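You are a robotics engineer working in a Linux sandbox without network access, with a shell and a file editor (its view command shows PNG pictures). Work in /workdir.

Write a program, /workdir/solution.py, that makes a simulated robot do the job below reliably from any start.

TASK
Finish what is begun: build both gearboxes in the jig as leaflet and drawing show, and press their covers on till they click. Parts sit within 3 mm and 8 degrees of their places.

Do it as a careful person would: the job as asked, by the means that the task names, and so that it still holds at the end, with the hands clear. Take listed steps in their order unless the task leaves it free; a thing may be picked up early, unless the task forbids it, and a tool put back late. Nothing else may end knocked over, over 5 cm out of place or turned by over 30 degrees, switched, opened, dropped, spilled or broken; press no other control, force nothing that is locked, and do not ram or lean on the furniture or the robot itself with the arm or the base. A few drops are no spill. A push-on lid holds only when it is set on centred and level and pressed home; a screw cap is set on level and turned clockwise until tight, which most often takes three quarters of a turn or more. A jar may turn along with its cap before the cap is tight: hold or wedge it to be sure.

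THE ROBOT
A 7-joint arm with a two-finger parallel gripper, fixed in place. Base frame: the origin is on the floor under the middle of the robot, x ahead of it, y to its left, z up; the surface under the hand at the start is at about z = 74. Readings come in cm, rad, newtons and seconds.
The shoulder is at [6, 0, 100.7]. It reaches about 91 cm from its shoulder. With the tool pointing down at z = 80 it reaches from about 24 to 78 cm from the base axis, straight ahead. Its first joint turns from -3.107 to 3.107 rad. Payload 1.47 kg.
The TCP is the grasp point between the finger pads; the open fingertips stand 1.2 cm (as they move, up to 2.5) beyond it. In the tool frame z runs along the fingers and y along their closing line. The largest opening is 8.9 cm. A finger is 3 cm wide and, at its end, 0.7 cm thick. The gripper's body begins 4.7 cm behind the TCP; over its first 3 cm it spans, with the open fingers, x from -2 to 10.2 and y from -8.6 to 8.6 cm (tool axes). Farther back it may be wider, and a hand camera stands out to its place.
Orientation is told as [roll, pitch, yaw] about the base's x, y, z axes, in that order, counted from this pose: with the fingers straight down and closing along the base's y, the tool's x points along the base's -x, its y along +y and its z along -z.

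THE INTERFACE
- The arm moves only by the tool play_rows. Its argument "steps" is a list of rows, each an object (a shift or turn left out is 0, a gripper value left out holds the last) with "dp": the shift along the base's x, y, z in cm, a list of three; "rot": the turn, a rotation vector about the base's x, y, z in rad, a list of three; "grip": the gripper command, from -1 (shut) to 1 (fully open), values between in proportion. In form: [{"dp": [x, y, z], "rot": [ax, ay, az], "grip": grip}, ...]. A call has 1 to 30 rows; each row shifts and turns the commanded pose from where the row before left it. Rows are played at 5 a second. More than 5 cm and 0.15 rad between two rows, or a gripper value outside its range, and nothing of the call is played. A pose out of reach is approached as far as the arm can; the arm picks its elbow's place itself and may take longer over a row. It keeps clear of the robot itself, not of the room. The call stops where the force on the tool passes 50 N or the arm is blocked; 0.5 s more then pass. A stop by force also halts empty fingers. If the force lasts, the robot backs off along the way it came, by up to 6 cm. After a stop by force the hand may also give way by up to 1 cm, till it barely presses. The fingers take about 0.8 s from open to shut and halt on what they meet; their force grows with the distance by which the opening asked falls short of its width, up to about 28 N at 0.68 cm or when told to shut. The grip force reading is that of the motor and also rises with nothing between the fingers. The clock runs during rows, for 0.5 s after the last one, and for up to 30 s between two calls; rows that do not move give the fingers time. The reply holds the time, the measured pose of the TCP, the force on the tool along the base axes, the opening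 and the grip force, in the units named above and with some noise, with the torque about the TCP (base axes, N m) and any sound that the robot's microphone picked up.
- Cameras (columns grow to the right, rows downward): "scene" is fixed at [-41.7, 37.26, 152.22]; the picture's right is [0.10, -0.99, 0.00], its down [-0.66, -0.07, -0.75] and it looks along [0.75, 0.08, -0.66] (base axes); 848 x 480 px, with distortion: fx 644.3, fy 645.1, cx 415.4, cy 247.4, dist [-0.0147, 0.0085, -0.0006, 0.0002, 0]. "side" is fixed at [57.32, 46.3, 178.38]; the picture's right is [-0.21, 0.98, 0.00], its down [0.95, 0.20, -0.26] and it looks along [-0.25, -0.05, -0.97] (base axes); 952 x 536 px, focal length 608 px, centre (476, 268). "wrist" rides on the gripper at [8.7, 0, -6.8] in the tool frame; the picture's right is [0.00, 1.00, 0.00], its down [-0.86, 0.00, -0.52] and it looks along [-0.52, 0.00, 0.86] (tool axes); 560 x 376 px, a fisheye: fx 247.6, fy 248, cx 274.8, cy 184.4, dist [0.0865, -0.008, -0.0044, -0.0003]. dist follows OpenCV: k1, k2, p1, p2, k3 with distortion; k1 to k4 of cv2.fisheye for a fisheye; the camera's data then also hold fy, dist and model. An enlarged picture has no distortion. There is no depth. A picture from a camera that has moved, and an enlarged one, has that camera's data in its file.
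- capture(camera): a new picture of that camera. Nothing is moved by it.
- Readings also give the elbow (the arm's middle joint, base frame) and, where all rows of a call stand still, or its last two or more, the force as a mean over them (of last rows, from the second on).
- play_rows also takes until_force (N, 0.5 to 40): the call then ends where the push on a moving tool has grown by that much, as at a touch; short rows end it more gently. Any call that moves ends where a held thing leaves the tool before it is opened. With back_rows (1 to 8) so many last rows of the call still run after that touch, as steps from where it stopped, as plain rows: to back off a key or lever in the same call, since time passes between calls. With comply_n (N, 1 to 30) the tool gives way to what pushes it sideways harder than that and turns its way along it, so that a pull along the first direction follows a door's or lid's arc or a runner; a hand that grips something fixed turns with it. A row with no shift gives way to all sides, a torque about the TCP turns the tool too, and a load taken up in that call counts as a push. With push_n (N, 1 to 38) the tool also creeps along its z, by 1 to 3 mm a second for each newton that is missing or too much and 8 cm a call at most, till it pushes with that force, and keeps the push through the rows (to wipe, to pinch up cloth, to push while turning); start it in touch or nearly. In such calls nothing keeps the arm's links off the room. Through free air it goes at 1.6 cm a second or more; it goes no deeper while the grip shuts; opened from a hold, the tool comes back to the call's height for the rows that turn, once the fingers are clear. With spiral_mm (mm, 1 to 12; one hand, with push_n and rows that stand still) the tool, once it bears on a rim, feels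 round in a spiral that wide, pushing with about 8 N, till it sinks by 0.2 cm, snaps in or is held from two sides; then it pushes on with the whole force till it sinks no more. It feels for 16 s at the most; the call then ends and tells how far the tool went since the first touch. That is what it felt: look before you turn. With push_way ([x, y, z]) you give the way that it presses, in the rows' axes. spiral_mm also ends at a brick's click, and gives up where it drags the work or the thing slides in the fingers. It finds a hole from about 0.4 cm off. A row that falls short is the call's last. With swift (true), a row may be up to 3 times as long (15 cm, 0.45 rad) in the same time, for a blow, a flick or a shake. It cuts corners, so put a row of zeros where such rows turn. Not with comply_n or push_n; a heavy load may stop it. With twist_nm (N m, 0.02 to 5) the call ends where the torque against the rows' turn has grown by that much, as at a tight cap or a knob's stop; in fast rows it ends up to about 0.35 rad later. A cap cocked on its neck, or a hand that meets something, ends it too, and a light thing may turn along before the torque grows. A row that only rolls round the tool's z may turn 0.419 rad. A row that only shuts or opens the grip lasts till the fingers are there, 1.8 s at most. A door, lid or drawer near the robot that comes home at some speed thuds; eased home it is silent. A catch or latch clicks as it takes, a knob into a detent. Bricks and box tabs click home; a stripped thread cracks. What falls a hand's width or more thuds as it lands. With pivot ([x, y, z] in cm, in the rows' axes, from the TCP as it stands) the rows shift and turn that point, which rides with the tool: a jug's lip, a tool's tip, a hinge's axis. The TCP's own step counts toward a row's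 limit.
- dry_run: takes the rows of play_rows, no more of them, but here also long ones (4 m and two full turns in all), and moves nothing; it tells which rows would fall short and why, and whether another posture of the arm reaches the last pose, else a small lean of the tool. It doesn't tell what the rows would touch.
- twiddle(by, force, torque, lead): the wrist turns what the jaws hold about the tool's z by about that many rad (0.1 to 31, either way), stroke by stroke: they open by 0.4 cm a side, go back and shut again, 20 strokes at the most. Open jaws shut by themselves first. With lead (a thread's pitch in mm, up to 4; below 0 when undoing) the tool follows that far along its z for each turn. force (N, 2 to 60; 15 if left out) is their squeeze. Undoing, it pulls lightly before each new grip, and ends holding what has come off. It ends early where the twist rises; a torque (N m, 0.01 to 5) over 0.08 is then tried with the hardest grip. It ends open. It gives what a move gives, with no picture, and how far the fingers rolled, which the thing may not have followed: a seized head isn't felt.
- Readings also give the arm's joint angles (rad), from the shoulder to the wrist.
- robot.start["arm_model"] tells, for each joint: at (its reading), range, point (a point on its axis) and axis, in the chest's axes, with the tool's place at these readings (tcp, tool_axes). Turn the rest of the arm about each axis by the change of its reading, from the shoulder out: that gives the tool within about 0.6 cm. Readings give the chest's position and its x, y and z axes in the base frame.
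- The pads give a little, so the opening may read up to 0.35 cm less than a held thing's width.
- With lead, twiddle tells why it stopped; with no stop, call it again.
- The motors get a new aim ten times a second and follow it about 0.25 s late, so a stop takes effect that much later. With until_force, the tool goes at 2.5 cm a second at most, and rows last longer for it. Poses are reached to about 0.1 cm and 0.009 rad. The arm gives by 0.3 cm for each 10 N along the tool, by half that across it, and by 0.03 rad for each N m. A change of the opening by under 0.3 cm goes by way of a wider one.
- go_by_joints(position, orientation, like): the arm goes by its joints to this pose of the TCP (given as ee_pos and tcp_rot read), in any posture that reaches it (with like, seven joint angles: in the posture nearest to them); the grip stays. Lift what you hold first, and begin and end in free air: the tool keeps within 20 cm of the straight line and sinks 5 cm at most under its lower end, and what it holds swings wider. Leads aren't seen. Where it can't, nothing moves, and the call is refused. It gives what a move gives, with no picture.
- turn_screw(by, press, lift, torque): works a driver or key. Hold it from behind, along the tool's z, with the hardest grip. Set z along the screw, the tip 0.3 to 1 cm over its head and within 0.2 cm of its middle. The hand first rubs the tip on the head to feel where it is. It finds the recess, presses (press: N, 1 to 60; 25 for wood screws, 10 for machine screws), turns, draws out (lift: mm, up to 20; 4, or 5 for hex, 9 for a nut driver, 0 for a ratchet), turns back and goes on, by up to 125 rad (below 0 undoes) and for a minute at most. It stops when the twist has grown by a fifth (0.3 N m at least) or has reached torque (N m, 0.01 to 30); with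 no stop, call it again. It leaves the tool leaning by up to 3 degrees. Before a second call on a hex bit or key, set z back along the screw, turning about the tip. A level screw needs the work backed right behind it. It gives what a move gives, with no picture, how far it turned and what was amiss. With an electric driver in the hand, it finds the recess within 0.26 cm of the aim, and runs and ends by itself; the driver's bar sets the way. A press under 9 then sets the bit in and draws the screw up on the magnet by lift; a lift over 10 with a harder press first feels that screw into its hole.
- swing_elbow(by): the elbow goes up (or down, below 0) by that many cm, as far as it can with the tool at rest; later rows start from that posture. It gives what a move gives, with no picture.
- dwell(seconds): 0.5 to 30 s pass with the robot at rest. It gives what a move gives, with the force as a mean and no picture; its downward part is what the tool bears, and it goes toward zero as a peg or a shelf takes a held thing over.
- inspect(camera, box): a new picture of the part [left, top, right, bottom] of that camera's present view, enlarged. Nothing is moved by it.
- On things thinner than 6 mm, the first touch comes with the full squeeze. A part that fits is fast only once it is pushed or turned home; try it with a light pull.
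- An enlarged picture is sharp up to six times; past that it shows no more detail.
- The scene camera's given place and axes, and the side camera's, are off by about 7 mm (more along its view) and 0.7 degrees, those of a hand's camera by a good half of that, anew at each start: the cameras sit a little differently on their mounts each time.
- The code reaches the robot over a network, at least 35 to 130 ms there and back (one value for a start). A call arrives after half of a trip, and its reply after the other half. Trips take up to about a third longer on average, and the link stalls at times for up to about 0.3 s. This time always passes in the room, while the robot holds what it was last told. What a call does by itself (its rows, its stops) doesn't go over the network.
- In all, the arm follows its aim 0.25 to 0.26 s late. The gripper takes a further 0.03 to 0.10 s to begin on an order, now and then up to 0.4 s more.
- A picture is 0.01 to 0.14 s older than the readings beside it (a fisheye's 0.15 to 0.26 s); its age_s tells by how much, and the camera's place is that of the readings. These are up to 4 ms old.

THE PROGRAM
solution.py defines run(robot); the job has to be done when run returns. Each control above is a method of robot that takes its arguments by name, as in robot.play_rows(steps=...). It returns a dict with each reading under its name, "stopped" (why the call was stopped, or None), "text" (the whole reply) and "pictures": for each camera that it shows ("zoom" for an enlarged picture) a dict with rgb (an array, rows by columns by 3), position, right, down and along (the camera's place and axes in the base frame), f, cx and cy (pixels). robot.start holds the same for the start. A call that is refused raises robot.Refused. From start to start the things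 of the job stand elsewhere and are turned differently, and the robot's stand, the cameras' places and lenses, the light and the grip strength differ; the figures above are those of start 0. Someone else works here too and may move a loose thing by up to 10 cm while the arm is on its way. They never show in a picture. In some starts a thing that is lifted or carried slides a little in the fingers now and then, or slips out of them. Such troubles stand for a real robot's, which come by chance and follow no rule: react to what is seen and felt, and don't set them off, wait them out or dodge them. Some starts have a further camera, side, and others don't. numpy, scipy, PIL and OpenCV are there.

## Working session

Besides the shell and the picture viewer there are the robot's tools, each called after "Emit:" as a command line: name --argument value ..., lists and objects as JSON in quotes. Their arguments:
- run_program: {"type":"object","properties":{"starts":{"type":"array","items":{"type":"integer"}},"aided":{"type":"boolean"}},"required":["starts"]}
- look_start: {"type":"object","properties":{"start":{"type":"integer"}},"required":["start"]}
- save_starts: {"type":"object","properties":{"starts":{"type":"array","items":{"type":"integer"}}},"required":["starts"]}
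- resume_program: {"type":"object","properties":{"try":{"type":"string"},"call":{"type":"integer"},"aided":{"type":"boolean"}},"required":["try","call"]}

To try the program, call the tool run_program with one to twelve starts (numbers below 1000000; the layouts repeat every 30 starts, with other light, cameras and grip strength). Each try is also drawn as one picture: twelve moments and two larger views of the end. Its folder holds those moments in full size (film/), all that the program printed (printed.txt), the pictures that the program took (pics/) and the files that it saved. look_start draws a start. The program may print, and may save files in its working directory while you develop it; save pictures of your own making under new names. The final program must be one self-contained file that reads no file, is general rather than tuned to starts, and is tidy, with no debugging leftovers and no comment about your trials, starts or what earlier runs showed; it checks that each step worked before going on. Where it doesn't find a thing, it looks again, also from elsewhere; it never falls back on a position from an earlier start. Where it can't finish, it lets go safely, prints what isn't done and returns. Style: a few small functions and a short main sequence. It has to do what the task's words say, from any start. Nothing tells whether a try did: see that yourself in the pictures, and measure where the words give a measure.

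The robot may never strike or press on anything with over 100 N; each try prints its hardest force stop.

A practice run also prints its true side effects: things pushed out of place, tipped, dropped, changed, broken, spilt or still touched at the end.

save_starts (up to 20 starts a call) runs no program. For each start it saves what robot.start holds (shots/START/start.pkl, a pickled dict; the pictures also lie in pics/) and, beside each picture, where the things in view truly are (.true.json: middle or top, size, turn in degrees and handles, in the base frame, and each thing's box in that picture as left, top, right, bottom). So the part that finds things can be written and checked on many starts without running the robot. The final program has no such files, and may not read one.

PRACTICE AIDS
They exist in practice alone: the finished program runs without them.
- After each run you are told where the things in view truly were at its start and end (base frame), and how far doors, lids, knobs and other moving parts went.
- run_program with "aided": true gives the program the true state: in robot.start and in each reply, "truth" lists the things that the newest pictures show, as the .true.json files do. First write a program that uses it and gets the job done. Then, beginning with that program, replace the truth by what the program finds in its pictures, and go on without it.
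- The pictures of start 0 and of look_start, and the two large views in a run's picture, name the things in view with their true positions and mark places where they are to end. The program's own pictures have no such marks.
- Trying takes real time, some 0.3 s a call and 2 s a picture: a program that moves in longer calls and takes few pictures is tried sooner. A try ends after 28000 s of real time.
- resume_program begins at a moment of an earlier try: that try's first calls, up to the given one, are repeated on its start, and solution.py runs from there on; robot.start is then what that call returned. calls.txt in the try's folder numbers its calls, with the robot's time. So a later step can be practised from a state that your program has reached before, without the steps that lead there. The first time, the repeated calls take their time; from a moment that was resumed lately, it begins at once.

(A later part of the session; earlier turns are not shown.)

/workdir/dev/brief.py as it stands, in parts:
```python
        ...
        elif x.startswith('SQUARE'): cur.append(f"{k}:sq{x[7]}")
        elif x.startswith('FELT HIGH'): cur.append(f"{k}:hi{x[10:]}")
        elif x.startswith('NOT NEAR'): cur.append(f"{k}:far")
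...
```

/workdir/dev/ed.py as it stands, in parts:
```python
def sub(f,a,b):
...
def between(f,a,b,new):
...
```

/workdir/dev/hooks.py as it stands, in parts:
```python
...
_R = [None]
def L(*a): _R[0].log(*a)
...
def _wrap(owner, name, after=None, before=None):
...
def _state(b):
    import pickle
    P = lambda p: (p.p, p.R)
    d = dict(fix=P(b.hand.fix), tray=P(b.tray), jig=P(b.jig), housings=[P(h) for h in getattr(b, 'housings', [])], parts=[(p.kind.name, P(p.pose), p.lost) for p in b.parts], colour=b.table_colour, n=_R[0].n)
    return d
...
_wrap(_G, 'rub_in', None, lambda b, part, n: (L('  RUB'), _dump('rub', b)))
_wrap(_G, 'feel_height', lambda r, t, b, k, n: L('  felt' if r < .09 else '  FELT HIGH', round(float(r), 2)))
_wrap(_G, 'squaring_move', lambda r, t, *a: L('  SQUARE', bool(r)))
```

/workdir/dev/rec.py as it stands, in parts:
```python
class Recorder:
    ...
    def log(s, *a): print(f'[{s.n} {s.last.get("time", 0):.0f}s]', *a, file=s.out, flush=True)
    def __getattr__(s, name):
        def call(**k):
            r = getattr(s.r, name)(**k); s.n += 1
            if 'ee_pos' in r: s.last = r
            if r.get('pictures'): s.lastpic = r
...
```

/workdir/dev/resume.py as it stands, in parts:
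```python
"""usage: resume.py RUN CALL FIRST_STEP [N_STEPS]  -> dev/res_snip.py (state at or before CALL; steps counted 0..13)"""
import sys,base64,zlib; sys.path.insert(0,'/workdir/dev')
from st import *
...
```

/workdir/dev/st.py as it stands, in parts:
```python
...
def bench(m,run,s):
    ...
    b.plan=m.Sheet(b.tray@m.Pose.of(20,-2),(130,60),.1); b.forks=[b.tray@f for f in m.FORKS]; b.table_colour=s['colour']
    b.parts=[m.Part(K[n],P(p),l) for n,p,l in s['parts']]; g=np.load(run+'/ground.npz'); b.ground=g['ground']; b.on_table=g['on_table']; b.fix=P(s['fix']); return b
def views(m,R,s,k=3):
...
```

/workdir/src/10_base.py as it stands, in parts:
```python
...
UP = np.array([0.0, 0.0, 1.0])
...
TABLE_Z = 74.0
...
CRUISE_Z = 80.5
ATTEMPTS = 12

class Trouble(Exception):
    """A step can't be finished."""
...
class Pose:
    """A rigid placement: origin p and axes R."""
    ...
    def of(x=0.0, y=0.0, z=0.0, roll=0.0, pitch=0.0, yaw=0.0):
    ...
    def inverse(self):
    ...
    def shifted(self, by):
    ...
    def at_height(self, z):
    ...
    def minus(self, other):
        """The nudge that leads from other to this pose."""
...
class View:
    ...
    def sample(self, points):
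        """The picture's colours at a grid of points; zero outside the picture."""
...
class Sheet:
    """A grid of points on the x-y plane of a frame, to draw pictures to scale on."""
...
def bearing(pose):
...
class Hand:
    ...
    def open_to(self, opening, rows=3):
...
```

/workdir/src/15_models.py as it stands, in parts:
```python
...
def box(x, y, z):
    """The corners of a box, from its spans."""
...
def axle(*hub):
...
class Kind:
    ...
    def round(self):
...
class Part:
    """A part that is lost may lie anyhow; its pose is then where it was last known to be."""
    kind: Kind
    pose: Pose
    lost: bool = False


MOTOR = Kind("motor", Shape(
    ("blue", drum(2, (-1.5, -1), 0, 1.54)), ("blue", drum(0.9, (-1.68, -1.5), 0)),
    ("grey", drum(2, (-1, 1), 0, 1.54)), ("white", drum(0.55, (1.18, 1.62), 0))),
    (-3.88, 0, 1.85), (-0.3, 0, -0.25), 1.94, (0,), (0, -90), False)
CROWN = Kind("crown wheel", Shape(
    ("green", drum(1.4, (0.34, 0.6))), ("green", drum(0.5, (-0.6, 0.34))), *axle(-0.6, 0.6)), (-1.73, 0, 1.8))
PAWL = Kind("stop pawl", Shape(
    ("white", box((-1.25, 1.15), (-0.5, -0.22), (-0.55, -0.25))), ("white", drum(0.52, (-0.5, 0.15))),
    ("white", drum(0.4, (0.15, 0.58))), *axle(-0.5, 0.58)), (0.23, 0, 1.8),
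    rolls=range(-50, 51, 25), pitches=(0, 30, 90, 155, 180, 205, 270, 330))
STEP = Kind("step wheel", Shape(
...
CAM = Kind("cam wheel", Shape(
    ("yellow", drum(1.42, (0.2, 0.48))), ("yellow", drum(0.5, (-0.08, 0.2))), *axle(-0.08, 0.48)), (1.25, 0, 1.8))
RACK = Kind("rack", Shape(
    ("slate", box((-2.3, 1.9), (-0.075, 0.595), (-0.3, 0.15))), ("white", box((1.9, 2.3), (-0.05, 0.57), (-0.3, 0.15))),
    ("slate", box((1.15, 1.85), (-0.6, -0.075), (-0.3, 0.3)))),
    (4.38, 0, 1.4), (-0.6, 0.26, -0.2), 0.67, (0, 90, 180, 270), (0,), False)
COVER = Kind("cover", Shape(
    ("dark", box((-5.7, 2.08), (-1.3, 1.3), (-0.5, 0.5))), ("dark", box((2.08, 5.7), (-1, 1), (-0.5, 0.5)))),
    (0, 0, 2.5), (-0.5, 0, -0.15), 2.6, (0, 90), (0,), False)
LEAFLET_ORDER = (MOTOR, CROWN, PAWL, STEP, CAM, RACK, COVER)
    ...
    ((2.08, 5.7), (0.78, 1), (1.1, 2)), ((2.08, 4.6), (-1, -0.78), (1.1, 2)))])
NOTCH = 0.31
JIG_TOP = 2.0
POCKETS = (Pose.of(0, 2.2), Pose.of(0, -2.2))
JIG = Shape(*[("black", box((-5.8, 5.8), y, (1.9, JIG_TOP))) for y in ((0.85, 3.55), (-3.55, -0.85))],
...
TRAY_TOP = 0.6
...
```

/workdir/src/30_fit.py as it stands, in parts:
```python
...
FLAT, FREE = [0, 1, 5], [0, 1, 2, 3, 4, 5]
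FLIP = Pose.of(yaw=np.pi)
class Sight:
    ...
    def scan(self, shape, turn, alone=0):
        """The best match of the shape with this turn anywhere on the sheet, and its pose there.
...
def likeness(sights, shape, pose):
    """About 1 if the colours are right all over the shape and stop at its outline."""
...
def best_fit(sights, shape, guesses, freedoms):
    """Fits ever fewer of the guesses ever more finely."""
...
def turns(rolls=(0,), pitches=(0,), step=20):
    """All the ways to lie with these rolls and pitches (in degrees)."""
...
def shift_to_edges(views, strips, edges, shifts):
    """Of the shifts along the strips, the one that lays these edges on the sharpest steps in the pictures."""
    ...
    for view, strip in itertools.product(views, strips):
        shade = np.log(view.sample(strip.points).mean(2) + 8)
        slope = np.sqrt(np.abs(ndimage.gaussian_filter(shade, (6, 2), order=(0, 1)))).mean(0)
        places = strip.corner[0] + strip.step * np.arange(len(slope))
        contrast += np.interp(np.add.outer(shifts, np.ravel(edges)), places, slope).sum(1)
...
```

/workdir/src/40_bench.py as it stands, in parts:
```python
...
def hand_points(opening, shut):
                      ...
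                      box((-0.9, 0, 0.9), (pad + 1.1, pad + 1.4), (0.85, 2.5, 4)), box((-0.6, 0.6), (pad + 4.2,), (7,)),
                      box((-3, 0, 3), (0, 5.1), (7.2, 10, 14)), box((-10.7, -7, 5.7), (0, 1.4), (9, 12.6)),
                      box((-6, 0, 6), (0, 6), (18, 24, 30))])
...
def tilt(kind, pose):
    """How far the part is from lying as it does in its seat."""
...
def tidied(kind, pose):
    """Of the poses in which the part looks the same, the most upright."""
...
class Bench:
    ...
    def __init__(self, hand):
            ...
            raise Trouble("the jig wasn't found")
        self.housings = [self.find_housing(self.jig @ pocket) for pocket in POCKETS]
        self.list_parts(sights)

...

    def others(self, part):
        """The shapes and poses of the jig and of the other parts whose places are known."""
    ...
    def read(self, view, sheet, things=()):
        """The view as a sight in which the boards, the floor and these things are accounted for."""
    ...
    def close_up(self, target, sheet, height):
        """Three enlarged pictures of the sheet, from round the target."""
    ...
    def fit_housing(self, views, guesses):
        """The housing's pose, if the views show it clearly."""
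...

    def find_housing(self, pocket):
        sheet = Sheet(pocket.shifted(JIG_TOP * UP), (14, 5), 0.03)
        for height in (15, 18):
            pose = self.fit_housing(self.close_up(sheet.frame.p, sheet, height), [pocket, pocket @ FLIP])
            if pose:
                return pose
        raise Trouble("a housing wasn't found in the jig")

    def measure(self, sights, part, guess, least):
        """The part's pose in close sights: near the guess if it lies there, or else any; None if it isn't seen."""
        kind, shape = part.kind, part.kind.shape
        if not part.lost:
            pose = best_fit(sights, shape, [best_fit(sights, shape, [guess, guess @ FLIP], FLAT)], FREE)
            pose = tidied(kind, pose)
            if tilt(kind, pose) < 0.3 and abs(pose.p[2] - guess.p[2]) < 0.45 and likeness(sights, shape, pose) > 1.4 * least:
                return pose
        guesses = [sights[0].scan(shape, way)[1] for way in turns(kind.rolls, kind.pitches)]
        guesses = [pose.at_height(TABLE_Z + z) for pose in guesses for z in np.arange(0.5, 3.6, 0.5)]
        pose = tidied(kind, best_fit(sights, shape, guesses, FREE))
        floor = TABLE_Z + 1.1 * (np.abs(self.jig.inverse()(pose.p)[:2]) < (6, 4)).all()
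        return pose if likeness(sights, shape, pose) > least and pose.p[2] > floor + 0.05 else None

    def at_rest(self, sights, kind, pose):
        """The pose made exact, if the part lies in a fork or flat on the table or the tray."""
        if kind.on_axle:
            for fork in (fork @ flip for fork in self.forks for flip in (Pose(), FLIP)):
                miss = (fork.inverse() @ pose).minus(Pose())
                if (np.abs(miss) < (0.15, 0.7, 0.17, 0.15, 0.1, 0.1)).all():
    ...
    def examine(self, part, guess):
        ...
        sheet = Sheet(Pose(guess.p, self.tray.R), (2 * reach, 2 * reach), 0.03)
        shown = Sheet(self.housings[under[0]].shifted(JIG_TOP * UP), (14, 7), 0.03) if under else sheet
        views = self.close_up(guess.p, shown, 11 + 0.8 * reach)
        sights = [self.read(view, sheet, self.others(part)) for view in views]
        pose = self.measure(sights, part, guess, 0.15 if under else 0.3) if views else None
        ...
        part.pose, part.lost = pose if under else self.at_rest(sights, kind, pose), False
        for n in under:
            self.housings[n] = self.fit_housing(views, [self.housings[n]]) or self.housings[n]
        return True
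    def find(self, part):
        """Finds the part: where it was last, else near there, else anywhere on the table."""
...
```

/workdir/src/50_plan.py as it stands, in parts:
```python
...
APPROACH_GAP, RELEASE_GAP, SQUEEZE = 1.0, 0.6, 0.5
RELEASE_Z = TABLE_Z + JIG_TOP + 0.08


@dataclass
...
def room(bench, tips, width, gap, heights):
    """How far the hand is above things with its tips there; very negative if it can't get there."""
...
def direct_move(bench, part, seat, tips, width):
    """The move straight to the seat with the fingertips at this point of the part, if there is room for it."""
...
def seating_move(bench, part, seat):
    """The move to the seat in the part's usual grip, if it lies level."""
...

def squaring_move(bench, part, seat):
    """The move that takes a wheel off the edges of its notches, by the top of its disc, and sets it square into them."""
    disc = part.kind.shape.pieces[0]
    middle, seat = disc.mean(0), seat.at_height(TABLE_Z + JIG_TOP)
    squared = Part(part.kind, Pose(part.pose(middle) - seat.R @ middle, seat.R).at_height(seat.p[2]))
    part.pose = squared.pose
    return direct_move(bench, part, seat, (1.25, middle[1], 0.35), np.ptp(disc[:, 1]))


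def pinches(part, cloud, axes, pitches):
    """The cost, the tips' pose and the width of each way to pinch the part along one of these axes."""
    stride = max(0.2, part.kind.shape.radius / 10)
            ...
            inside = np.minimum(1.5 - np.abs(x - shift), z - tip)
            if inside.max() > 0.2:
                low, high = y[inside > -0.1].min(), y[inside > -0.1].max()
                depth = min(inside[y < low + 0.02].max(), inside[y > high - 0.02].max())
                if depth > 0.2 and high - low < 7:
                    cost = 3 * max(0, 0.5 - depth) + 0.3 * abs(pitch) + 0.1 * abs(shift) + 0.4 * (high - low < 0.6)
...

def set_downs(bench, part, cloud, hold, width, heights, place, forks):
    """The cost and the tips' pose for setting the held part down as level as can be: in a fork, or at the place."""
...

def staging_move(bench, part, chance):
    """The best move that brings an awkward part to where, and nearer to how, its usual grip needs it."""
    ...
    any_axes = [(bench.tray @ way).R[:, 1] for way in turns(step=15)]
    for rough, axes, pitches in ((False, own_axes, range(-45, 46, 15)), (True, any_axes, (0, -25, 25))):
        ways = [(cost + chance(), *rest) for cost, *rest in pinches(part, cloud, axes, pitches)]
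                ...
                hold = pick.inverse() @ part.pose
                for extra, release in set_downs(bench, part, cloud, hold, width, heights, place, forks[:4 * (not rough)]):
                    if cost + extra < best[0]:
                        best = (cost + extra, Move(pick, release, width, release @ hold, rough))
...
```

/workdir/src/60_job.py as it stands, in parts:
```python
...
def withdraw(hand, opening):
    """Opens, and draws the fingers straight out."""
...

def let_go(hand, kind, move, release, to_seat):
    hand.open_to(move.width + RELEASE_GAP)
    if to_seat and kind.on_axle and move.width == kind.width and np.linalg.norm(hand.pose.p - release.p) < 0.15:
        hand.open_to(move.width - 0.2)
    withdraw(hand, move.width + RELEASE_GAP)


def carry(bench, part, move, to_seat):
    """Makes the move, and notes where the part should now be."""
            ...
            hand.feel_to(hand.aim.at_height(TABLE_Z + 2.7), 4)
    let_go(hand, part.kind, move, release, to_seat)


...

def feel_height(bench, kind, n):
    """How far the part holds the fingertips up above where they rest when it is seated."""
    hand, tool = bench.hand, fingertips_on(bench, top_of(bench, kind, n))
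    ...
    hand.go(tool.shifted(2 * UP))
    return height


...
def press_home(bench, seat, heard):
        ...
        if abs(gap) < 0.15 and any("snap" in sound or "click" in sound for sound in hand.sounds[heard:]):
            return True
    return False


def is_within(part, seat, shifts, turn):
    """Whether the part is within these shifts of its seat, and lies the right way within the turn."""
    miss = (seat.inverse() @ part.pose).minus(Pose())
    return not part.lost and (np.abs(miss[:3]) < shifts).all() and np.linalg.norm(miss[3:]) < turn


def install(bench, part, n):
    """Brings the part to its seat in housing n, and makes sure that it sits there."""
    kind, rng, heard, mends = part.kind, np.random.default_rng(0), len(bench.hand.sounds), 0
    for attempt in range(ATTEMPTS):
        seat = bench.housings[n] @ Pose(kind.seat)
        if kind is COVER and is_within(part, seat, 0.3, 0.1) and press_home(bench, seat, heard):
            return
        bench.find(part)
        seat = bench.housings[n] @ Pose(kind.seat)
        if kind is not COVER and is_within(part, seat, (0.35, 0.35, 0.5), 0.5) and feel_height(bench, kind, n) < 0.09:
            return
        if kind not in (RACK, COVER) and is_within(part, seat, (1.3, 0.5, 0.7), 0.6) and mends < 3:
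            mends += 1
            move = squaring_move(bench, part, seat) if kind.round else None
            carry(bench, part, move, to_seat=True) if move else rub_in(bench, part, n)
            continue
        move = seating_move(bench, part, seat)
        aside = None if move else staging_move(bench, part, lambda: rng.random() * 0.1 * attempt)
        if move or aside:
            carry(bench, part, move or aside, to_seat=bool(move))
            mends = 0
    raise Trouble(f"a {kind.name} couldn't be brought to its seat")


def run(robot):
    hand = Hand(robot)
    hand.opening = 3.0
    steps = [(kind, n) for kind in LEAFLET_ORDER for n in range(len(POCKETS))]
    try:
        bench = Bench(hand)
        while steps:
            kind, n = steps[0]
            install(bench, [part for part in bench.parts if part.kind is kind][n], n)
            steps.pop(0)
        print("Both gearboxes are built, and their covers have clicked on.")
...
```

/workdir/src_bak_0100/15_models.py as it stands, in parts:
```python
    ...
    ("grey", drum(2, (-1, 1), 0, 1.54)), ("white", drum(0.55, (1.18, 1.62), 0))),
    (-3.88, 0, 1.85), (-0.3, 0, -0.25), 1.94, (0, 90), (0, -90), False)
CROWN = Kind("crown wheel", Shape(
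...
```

```bash
cd /workdir; cat > /tmp/e2.py <<'EOF'
import sys; sys.path.insert(0,'/workdir/dev')
from ed import *
sub('15_models.py','''1.94, (0,), (0, -90), False)''','''1.94, (0, 90), (0, -90), False)''')
sub('15_models.py','''(4.38, 0, 1.4)''','''(4.35, 0, 1.4)''')
sub('15_models.py','''*axle(-0.6, 0.6)), (-1.73, 0, 1.8))''','''*axle(-0.6, 0.6)),
    (-1.73, 0, 1.8), (0, 0.03, -0.55))''')
sub('15_models.py','''*axle(-0.08, 0.48)), (1.25, 0, 1.8))''','''*axle(-0.08, 0.48)),
    (1.25, 0, 1.8), (0, 0.03, -0.55))''')
sub('15_models.py','pitches=(0, 30, 90, 155, 180, 205, 270, 330)','pitches=(0, 30, 90, 120, 160, 200, 240, 270, 330)')
sub('15_models.py','NOTCH = 0.31\n','NOTCH = 0.31\nSLOT_X, SLOT_WIDTH = 6.12, 1.56    # the gap in the jig\'s end wall that the rack lies in\n')
sub('30_fit.py','''        shade = np.log(view.sample(strip.points).mean(2) + 8)
        slope = np.sqrt(np.abs(ndimage.gaussian_filter(shade, (6, 2), order=(0, 1)))).mean(0)
''','''        shade = view.sample(strip.points).mean(2)
        slope = np.abs(ndimage.gaussian_filter(np.log(shade + 8), (6, 2), order=(0, 1)))
        slope = (np.sqrt(slope) * (ndimage.minimum_filter(shade, 25) > 0)).mean(0)
''')
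sub('40_bench.py','box((-10.7, -7, 5.7), (0, 1.4), (9, 12.6))','box((-10.7, -7, 5.7), (0, 1.4), (8, 12.6))')
sub('40_bench.py','''        self.housings = [self.find_housing(self.jig @ pocket) for pocket in POCKETS]
''','''        self.housings, self.slots = map(list, zip(*[self.find_housing(self.jig @ pocket) for pocket in POCKETS]))
''')
sub('40_bench.py','''    def others(self, part):''','''    def seat(self, kind, n):
        """Where such a part belongs in housing n; the rack's knob also has to pass the jig's slot."""
        aside = self.housings[n].inverse()(self.slots[n])[1] * (kind is RACK)
        return self.housings[n] @ Pose(kind.seat) @ Pose.of(y=min(aside, 0.6 * aside))

    def others(self, part):''')
between('40_bench.py','    def find_housing(','    def at_rest(','''    def find_housing(self, pocket):
        """The pose of the housing in this pocket, and the middle of the jig's slot at its end."""
        sheet = Sheet(pocket.shifted(JIG_TOP * UP), (14, 5), 0.03)
        for height in (15, 18):
            views = self.close_up(sheet.frame.p, sheet, height)
            pose = self.fit_housing(views, [pocket, pocket @ FLIP])
            if pose:
                across = Sheet(pose @ Pose.of(SLOT_X, 0, JIG_TOP, yaw=np.pi / 2), (3, 0.4), 0.01)
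                y = shift_to_edges(views, [across], (-SLOT_WIDTH / 2, SLOT_WIDTH / 2), np.arange(-0.25, 0.25, 0.005))
                return pose, pose((SLOT_X, y, 0))
        raise Trouble("a housing wasn't found in the jig")

    def measure(self, sights, part, guess, least):
        """The part's pose in close sights: near the guess if it lies there, or else any; None if it isn't seen."""
        kind, shape = part.kind, part.kind.shape
        if not (part.lost or part.askew):
            pose = best_fit(sights, shape, [best_fit(sights, shape, [guess, guess @ FLIP], FLAT)], FREE)
            pose = tidied(kind, pose)
            if tilt(kind, pose) < 0.3 and abs(pose.p[2] - guess.p[2]) < 0.45 and likeness(sights, shape, pose) > 1.4 * least:
                return pose
        guesses = [sights[0].scan(shape, way)[1] for way in turns(kind.rolls, kind.pitches)]
        guesses = [pose.at_height(TABLE_Z + z) for pose in guesses for z in np.arange(0.5, 3.6, 0.5)]
        pose = tidied(kind, best_fit(sights, shape, guesses, FREE))
        floor = TABLE_Z + 1.1 * (np.abs(self.jig.inverse()(pose.p)[:2]) < (6, 4)).all()
        return pose if likeness(sights, shape, pose) > least and pose.p[2] > floor + 0.05 else None

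''')
sub('40_bench.py','''        shown = Sheet(self.housings[under[0]].shifted(JIG_TOP * UP), (14, 7), 0.03) if under else sheet
        views = self.close_up(guess.p, shown, 11 + 0.8 * reach)
''','''        target, shown = guess.p, sheet
        for housing in (self.housings[n] for n in under):
            target = housing(np.clip(housing.inverse()(guess.p), -2.5, 2.5))
            shown = Sheet(housing.shifted(JIG_TOP * UP), (14, 7), 0.03)
        views = self.close_up(target, shown, 11 + 0.8 * reach)
''')
sub('40_bench.py','''        for n in under:
            self.housings[n]''','''        for n in under * (kind is not COVER):
            self.housings[n]''')
sub('15_models.py','''    """A part that is lost may lie anyhow; its pose is then where it was last known to be."""
    kind: Kind
    pose: Pose
    lost: bool = False
''','''    kind: Kind
    pose: Pose
    lost: bool = False     # it may be anywhere; its pose is where it was last known to be
    askew: bool = False    # it is about where its pose says, but may lie anyhow
''')
between('50_plan.py','def squaring_move(','def pinches(','''def squaring_move(bench, part, seat):
    """The move that takes a wheel off the edges of its notches, by the top of its disc, and sets it square into them."""
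    disc, lying = part.kind.shape.pieces[0], seat.inverse() @ part.pose
    middle, on_both_ends = disc.mean(0), tilt(part.kind, lying) < 0.07
    x = lying(middle if on_both_ends else (0, -np.sign(lying.R[2, 1]), 0))[0]
    part.pose = seat @ Pose((x, lying(middle)[1] - middle[1], 0.2 if on_both_ends else 0.08))
    goal = seat.at_height(part.pose.p[2] + 0.15)
    return direct_move(bench, part, goal, (1.25, middle[1], 0.36), np.ptp(disc[:, 1]))


''')
sub('50_plan.py','''            if inside.max() > 0.2:''','''            if inside.max() > 0.15:''')
sub('50_plan.py','''if depth > 0.2 and''','''if depth > 0.15 and''')
between('50_plan.py','def set_downs(','def staging_move(','''def fork_set_downs(bench, cloud, hold, width, heights, forks, pitch):
    """The drop and the tips' pose for each way to set the held wheel or pawl into a fork, at this pitch of the hand."""
    axis = (Pose.of(pitch=pitch) @ hold).R[:, 1]
    for fork in forks if abs(axis[2]) < 0.12 else []:
        turned = Pose.of(pitch=pitch, yaw=fork.yaw - np.arctan2(-axis[0], axis[1]))
        tips = turned.shifted(fork.p - turned(hold.p))
        foot = (tips @ hold)(cloud)[:, 2].min() - TABLE_Z - TRAY_TOP
        drop = max(0.05, -foot, 0.1 - room(bench, tips, width, RELEASE_GAP, heights))
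        if drop < 0.3:
            yield drop, tips.shifted(drop * UP)


def table_set_downs(bench, part, cloud, hold, width, heights, place, pitch):
    """The same for setting the held part down at the place."""
    for yaw in ((part.pose @ hold.inverse()).yaw, bearing(Pose(place)) - np.pi):
        turned = Pose.of(pitch=pitch, yaw=yaw)
        tips = turned.shifted(place - turned(hold.p) * (1, 1, 0) - ((turned @ hold)(cloud)[:, 2].min() - 0.05) * UP)
        drop = max(0, 0.1 - room(bench, tips, width, RELEASE_GAP, heights))
        if drop < 0.6:
            yield drop, tips.shifted(drop * UP)


def set_downs(bench, part, cloud, hold, width, heights, place, forks, budget):
    """The cost and the tips' pose for setting the held part down as level as can be: in a fork, and at the place."""
    costs = sorted((tilt(part.kind, Pose.of(pitch=pitch) @ hold) + 0.15 * abs(pitch), pitch) for pitch in PITCHES)
    in_fork = ((cost + drop, tips) for cost, pitch in costs if cost < budget
               for drop, tips in fork_set_downs(bench, cloud, hold, width, heights, forks, pitch))
    on_table = ((2 * (cost + part.kind.on_axle) + drop, tips) for cost, pitch in costs if 2 * (cost + part.kind.on_axle) < budget
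                for drop, tips in table_set_downs(bench, part, cloud, hold, width, heights, place, pitch))
    return [*itertools.islice(in_fork, 1), *itertools.islice(on_table, 1)]


''')
sub('50_plan.py','''RELEASE_Z = TABLE_Z + JIG_TOP + 0.08
''','''RELEASE_Z = TABLE_Z + JIG_TOP + 0.08
PITCHES = np.radians(range(-55, 56, 5))
''')
sub('50_plan.py','''own_axes, range(-45, 46, 15))''','''own_axes, (0, -15, 15, -30, 30, -45, 45, -55, 55))''')
sub('50_plan.py','''                for extra, release in set_downs(bench, part, cloud, hold, width, heights, place, forks[:4 * (not rough)]):
''','''                for extra, release in set_downs(bench, part, cloud, hold, width, heights, place, forks[:4 * (not rough)], best[0] - cost):
''')
between('60_job.py','def let_go(','def carry(','')
sub('60_job.py','''    let_go(hand, part.kind, move, release, to_seat)
''','''    hand.open_to(move.width + RELEASE_GAP)
    if to_seat and part.kind.on_axle and move.width == part.kind.width and np.linalg.norm(hand.pose.p - release.p) < 0.15:
        hand.open_to(move.width - 0.2)    # shutting once more centres an axle that has come down on a wall
    withdraw(hand, move.width + RELEASE_GAP)
''')
sub('60_job.py','''def feel_height(bench, kind, n):
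    """How far the part holds the fingertips up above where they rest when it is seated."""''','''def feels_down(bench, kind, n):
    """Whether the fingertips come down as far as they do over a seated part."""''')
sub('60_job.py','''    return height
''','''    return height < 0.09
''')
sub('60_job.py','''            return True
    return False


def is_within''','''            return True
        if gap > 0.25:
            break
    return False


def is_within''')
between('60_job.py','def is_within(','def run(','''def is_within(part, seat, shifts, turn):
    """Whether the part is within these shifts of its seat and within this turn; a motor's roll is left to the touch."""
    miss = (seat.inverse() @ part.pose).minus(Pose())
    angle = np.arccos(min(1, part.pose.R[:, 0] @ seat.R[:, 0])) if part.kind is MOTOR else np.linalg.norm(miss[3:])
    return not part.lost and (np.abs(miss[:3]) < shifts).all() and angle < turn


def is_over_seat(bench, part, n):
    return is_within(part, bench.seat(part.kind, n), (1.3, 0.5, 0.7), 0.6)


def sits(bench, part, n, heard):
    """Whether the part has been felt and seen in its seat, or clicked on; otherwise it is found where it lies."""
    placed = is_over_seat(bench, part, n)
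    if part.kind is COVER:
        if placed and press_home(bench, bench.seat(COVER, n), heard):
            return True
        if not placed:
            bench.housings[n], _ = bench.find_housing(bench.housings[n])
    down = placed and part.kind is not COVER and feels_down(bench, part.kind, n)
    part.askew = placed and not down and part.kind is RACK
    bench.find(part)
    return down and is_within(part, bench.seat(part.kind, n), (0.35, 0.35, 0.5), 0.45)


def install(bench, part, n):
    """Brings the part to its seat in housing n, and makes sure that it sits there."""
    kind, rng, heard, mends = part.kind, np.random.default_rng(0), len(bench.hand.sounds), 0
    for attempt in range(ATTEMPTS):
        if sits(bench, part, n, heard):
            return
        seat, over_seat = bench.seat(kind, n), is_over_seat(bench, part, n)
        if over_seat and kind not in (RACK, COVER) and mends < 4:
            mends += 1
            move = squaring_move(bench, part, seat) if kind.round else None
            carry(bench, part, move, to_seat=True) if move else rub_in(bench, part, n)
            continue
        move = None if over_seat else seating_move(bench, part, seat)
        aside = None if move else staging_move(bench, part, lambda: rng.random() * 0.1 * attempt)
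        if move or aside:
            carry(bench, part, move or aside, to_seat=bool(move))
            mends = 0
    raise Trouble(f"a {kind.name} couldn't be brought to its seat")


def recheck(bench, parts, n):
    """Feels over all that is in housing n, from the rack back to the motor, and mends what has come up."""
    for part in sorted(parts, key=lambda part: -part.kind.seat[0]):
        if part.kind is not COVER and not feels_down(bench, part.kind, n):
            install(bench, part, n)


''')
sub('60_job.py','''            install(bench, [part for part in bench.parts if part.kind is kind][n], n)
''','''            parts = {kind: [part for part in bench.parts if part.kind is kind][n] for kind in LEAFLET_ORDER}
            if kind is COVER:
                recheck(bench, parts.values(), n)
            install(bench, parts[kind], n)
''')
sub('10_base.py','ATTEMPTS = 12','ATTEMPTS = 16')
s=open('/workdir/dev/hooks.py').read()
s=s.replace('''_wrap(_G, 'feel_height', lambda r, t, b, k, n: L('  felt' if r < .09 else '  FELT HIGH', round(float(r), 2)))''','''_wrap(_G, 'feels_down', lambda r, t, b, k, n: L('  felt' if r else '  FELT HIGH', k.name, round(_R[0].before['ee_pos'][2] - 78.49, 2)))''')
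s=s.replace("dict(fix=P(b.hand.fix),","dict(slots=getattr(b, 'slots', None), fix=P(b.hand.fix),")
open('/workdir/dev/hooks.py','w').write(s)
s=open('/workdir/dev/rec.py').read()
s=s.replace("if 'ee_pos' in r: s.last = r","if 'ee_pos' in r: s.before, s.last = s.last, r")
open('/workdir/dev/rec.py','w').write(s)
s=open('/workdir/dev/brief.py').read()
s=s.replace('''f"{k}:hi{x[10:]}"''','''f"{k}:hi{x.split()[-1]}"''')
open('/workdir/dev/brief.py','w').write(s)
s=open('/workdir/dev/st.py').read()
s=s.replace("b.fix=P(s['fix']); return b","b.fix=P(s['fix']); b.slots=s.get('slots') or [h((6.12,0,0)) for h in b.housings]; return b")
open('/workdir/dev/st.py','w').write(s)
EOF
python3 /tmp/e2.py; bash dev/mk.sh; cat dev/resume.py dev/res_snip.py
```

```text
"""usage: resume.py RUN CALL FIRST_STEP [N_STEPS]  -> dev/res_snip.py (state at or before CALL; steps counted 0..13)"""
import sys,base64,zlib; sys.path.insert(0,'/workdir/dev')
from st import *
run,call,first=sys.argv[1],int(sys.argv[2]),int(sys.argv[3]); count=int(sys.argv[4]) if len(sys.argv)>4 else 14
S=states(run); s=[s for s in S if s['n']<=call][-1]; g=np.load(run+'/ground.npz')
s=dict(s); s['ground']=g['ground']; s['on_table']=g['on_table']
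blob=base64.b64encode(zlib.compress(pickle.dumps(s),9)).decode(); print('state of call',s['n'],s['kind'],len(blob))
open('dev/res_snip.py','w').write(f'''

def _init(b, hand):
    import base64, zlib, pickle
    s = pickle.loads(zlib.decompress(base64.b64decode("{blob}")))
    P = lambda a: Pose(*a); K = {{k.name: k for k in LEAFLET_ORDER}}
    b.hand = hand; hand.fix = P(s['fix']); b.tray = P(s['tray']); b.jig = P(s['jig']); b.housings = [P(h) for h in s['housings']]
    b.plan = Sheet(b.tray @ Pose.of(20, -2), (130, 60), .1); b.forks = [b.tray @ f for f in FORKS]; b.table_colour = s['colour']
    b.parts = [Part(K[n], P(p), l) for n, p, l in s['parts']]; b.ground = s['ground']; b.on_table = s['on_table']
    np.savez_compressed('ground.npz', ground=b.ground, on_table=b.on_table)
Bench.__init__ = _init
_inst, _cnt = install, [0]
def install(b, part, n):
    _cnt[0] += 1
    if {first} < _cnt[0] <= {first + count}: _inst(b, part, n)
_run2 = run
def run(robot):
    a = robot.dwell(seconds=.5); a = dict(a); a['pictures'] = robot.capture(camera='wrist')['pictures']
    class W:
        start = a; Refused = robot.Refused
        def __getattr__(s, k): return getattr(robot, k)
    _run2(W())
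''')


def _init(b, hand):
    import base64, zlib, pickle
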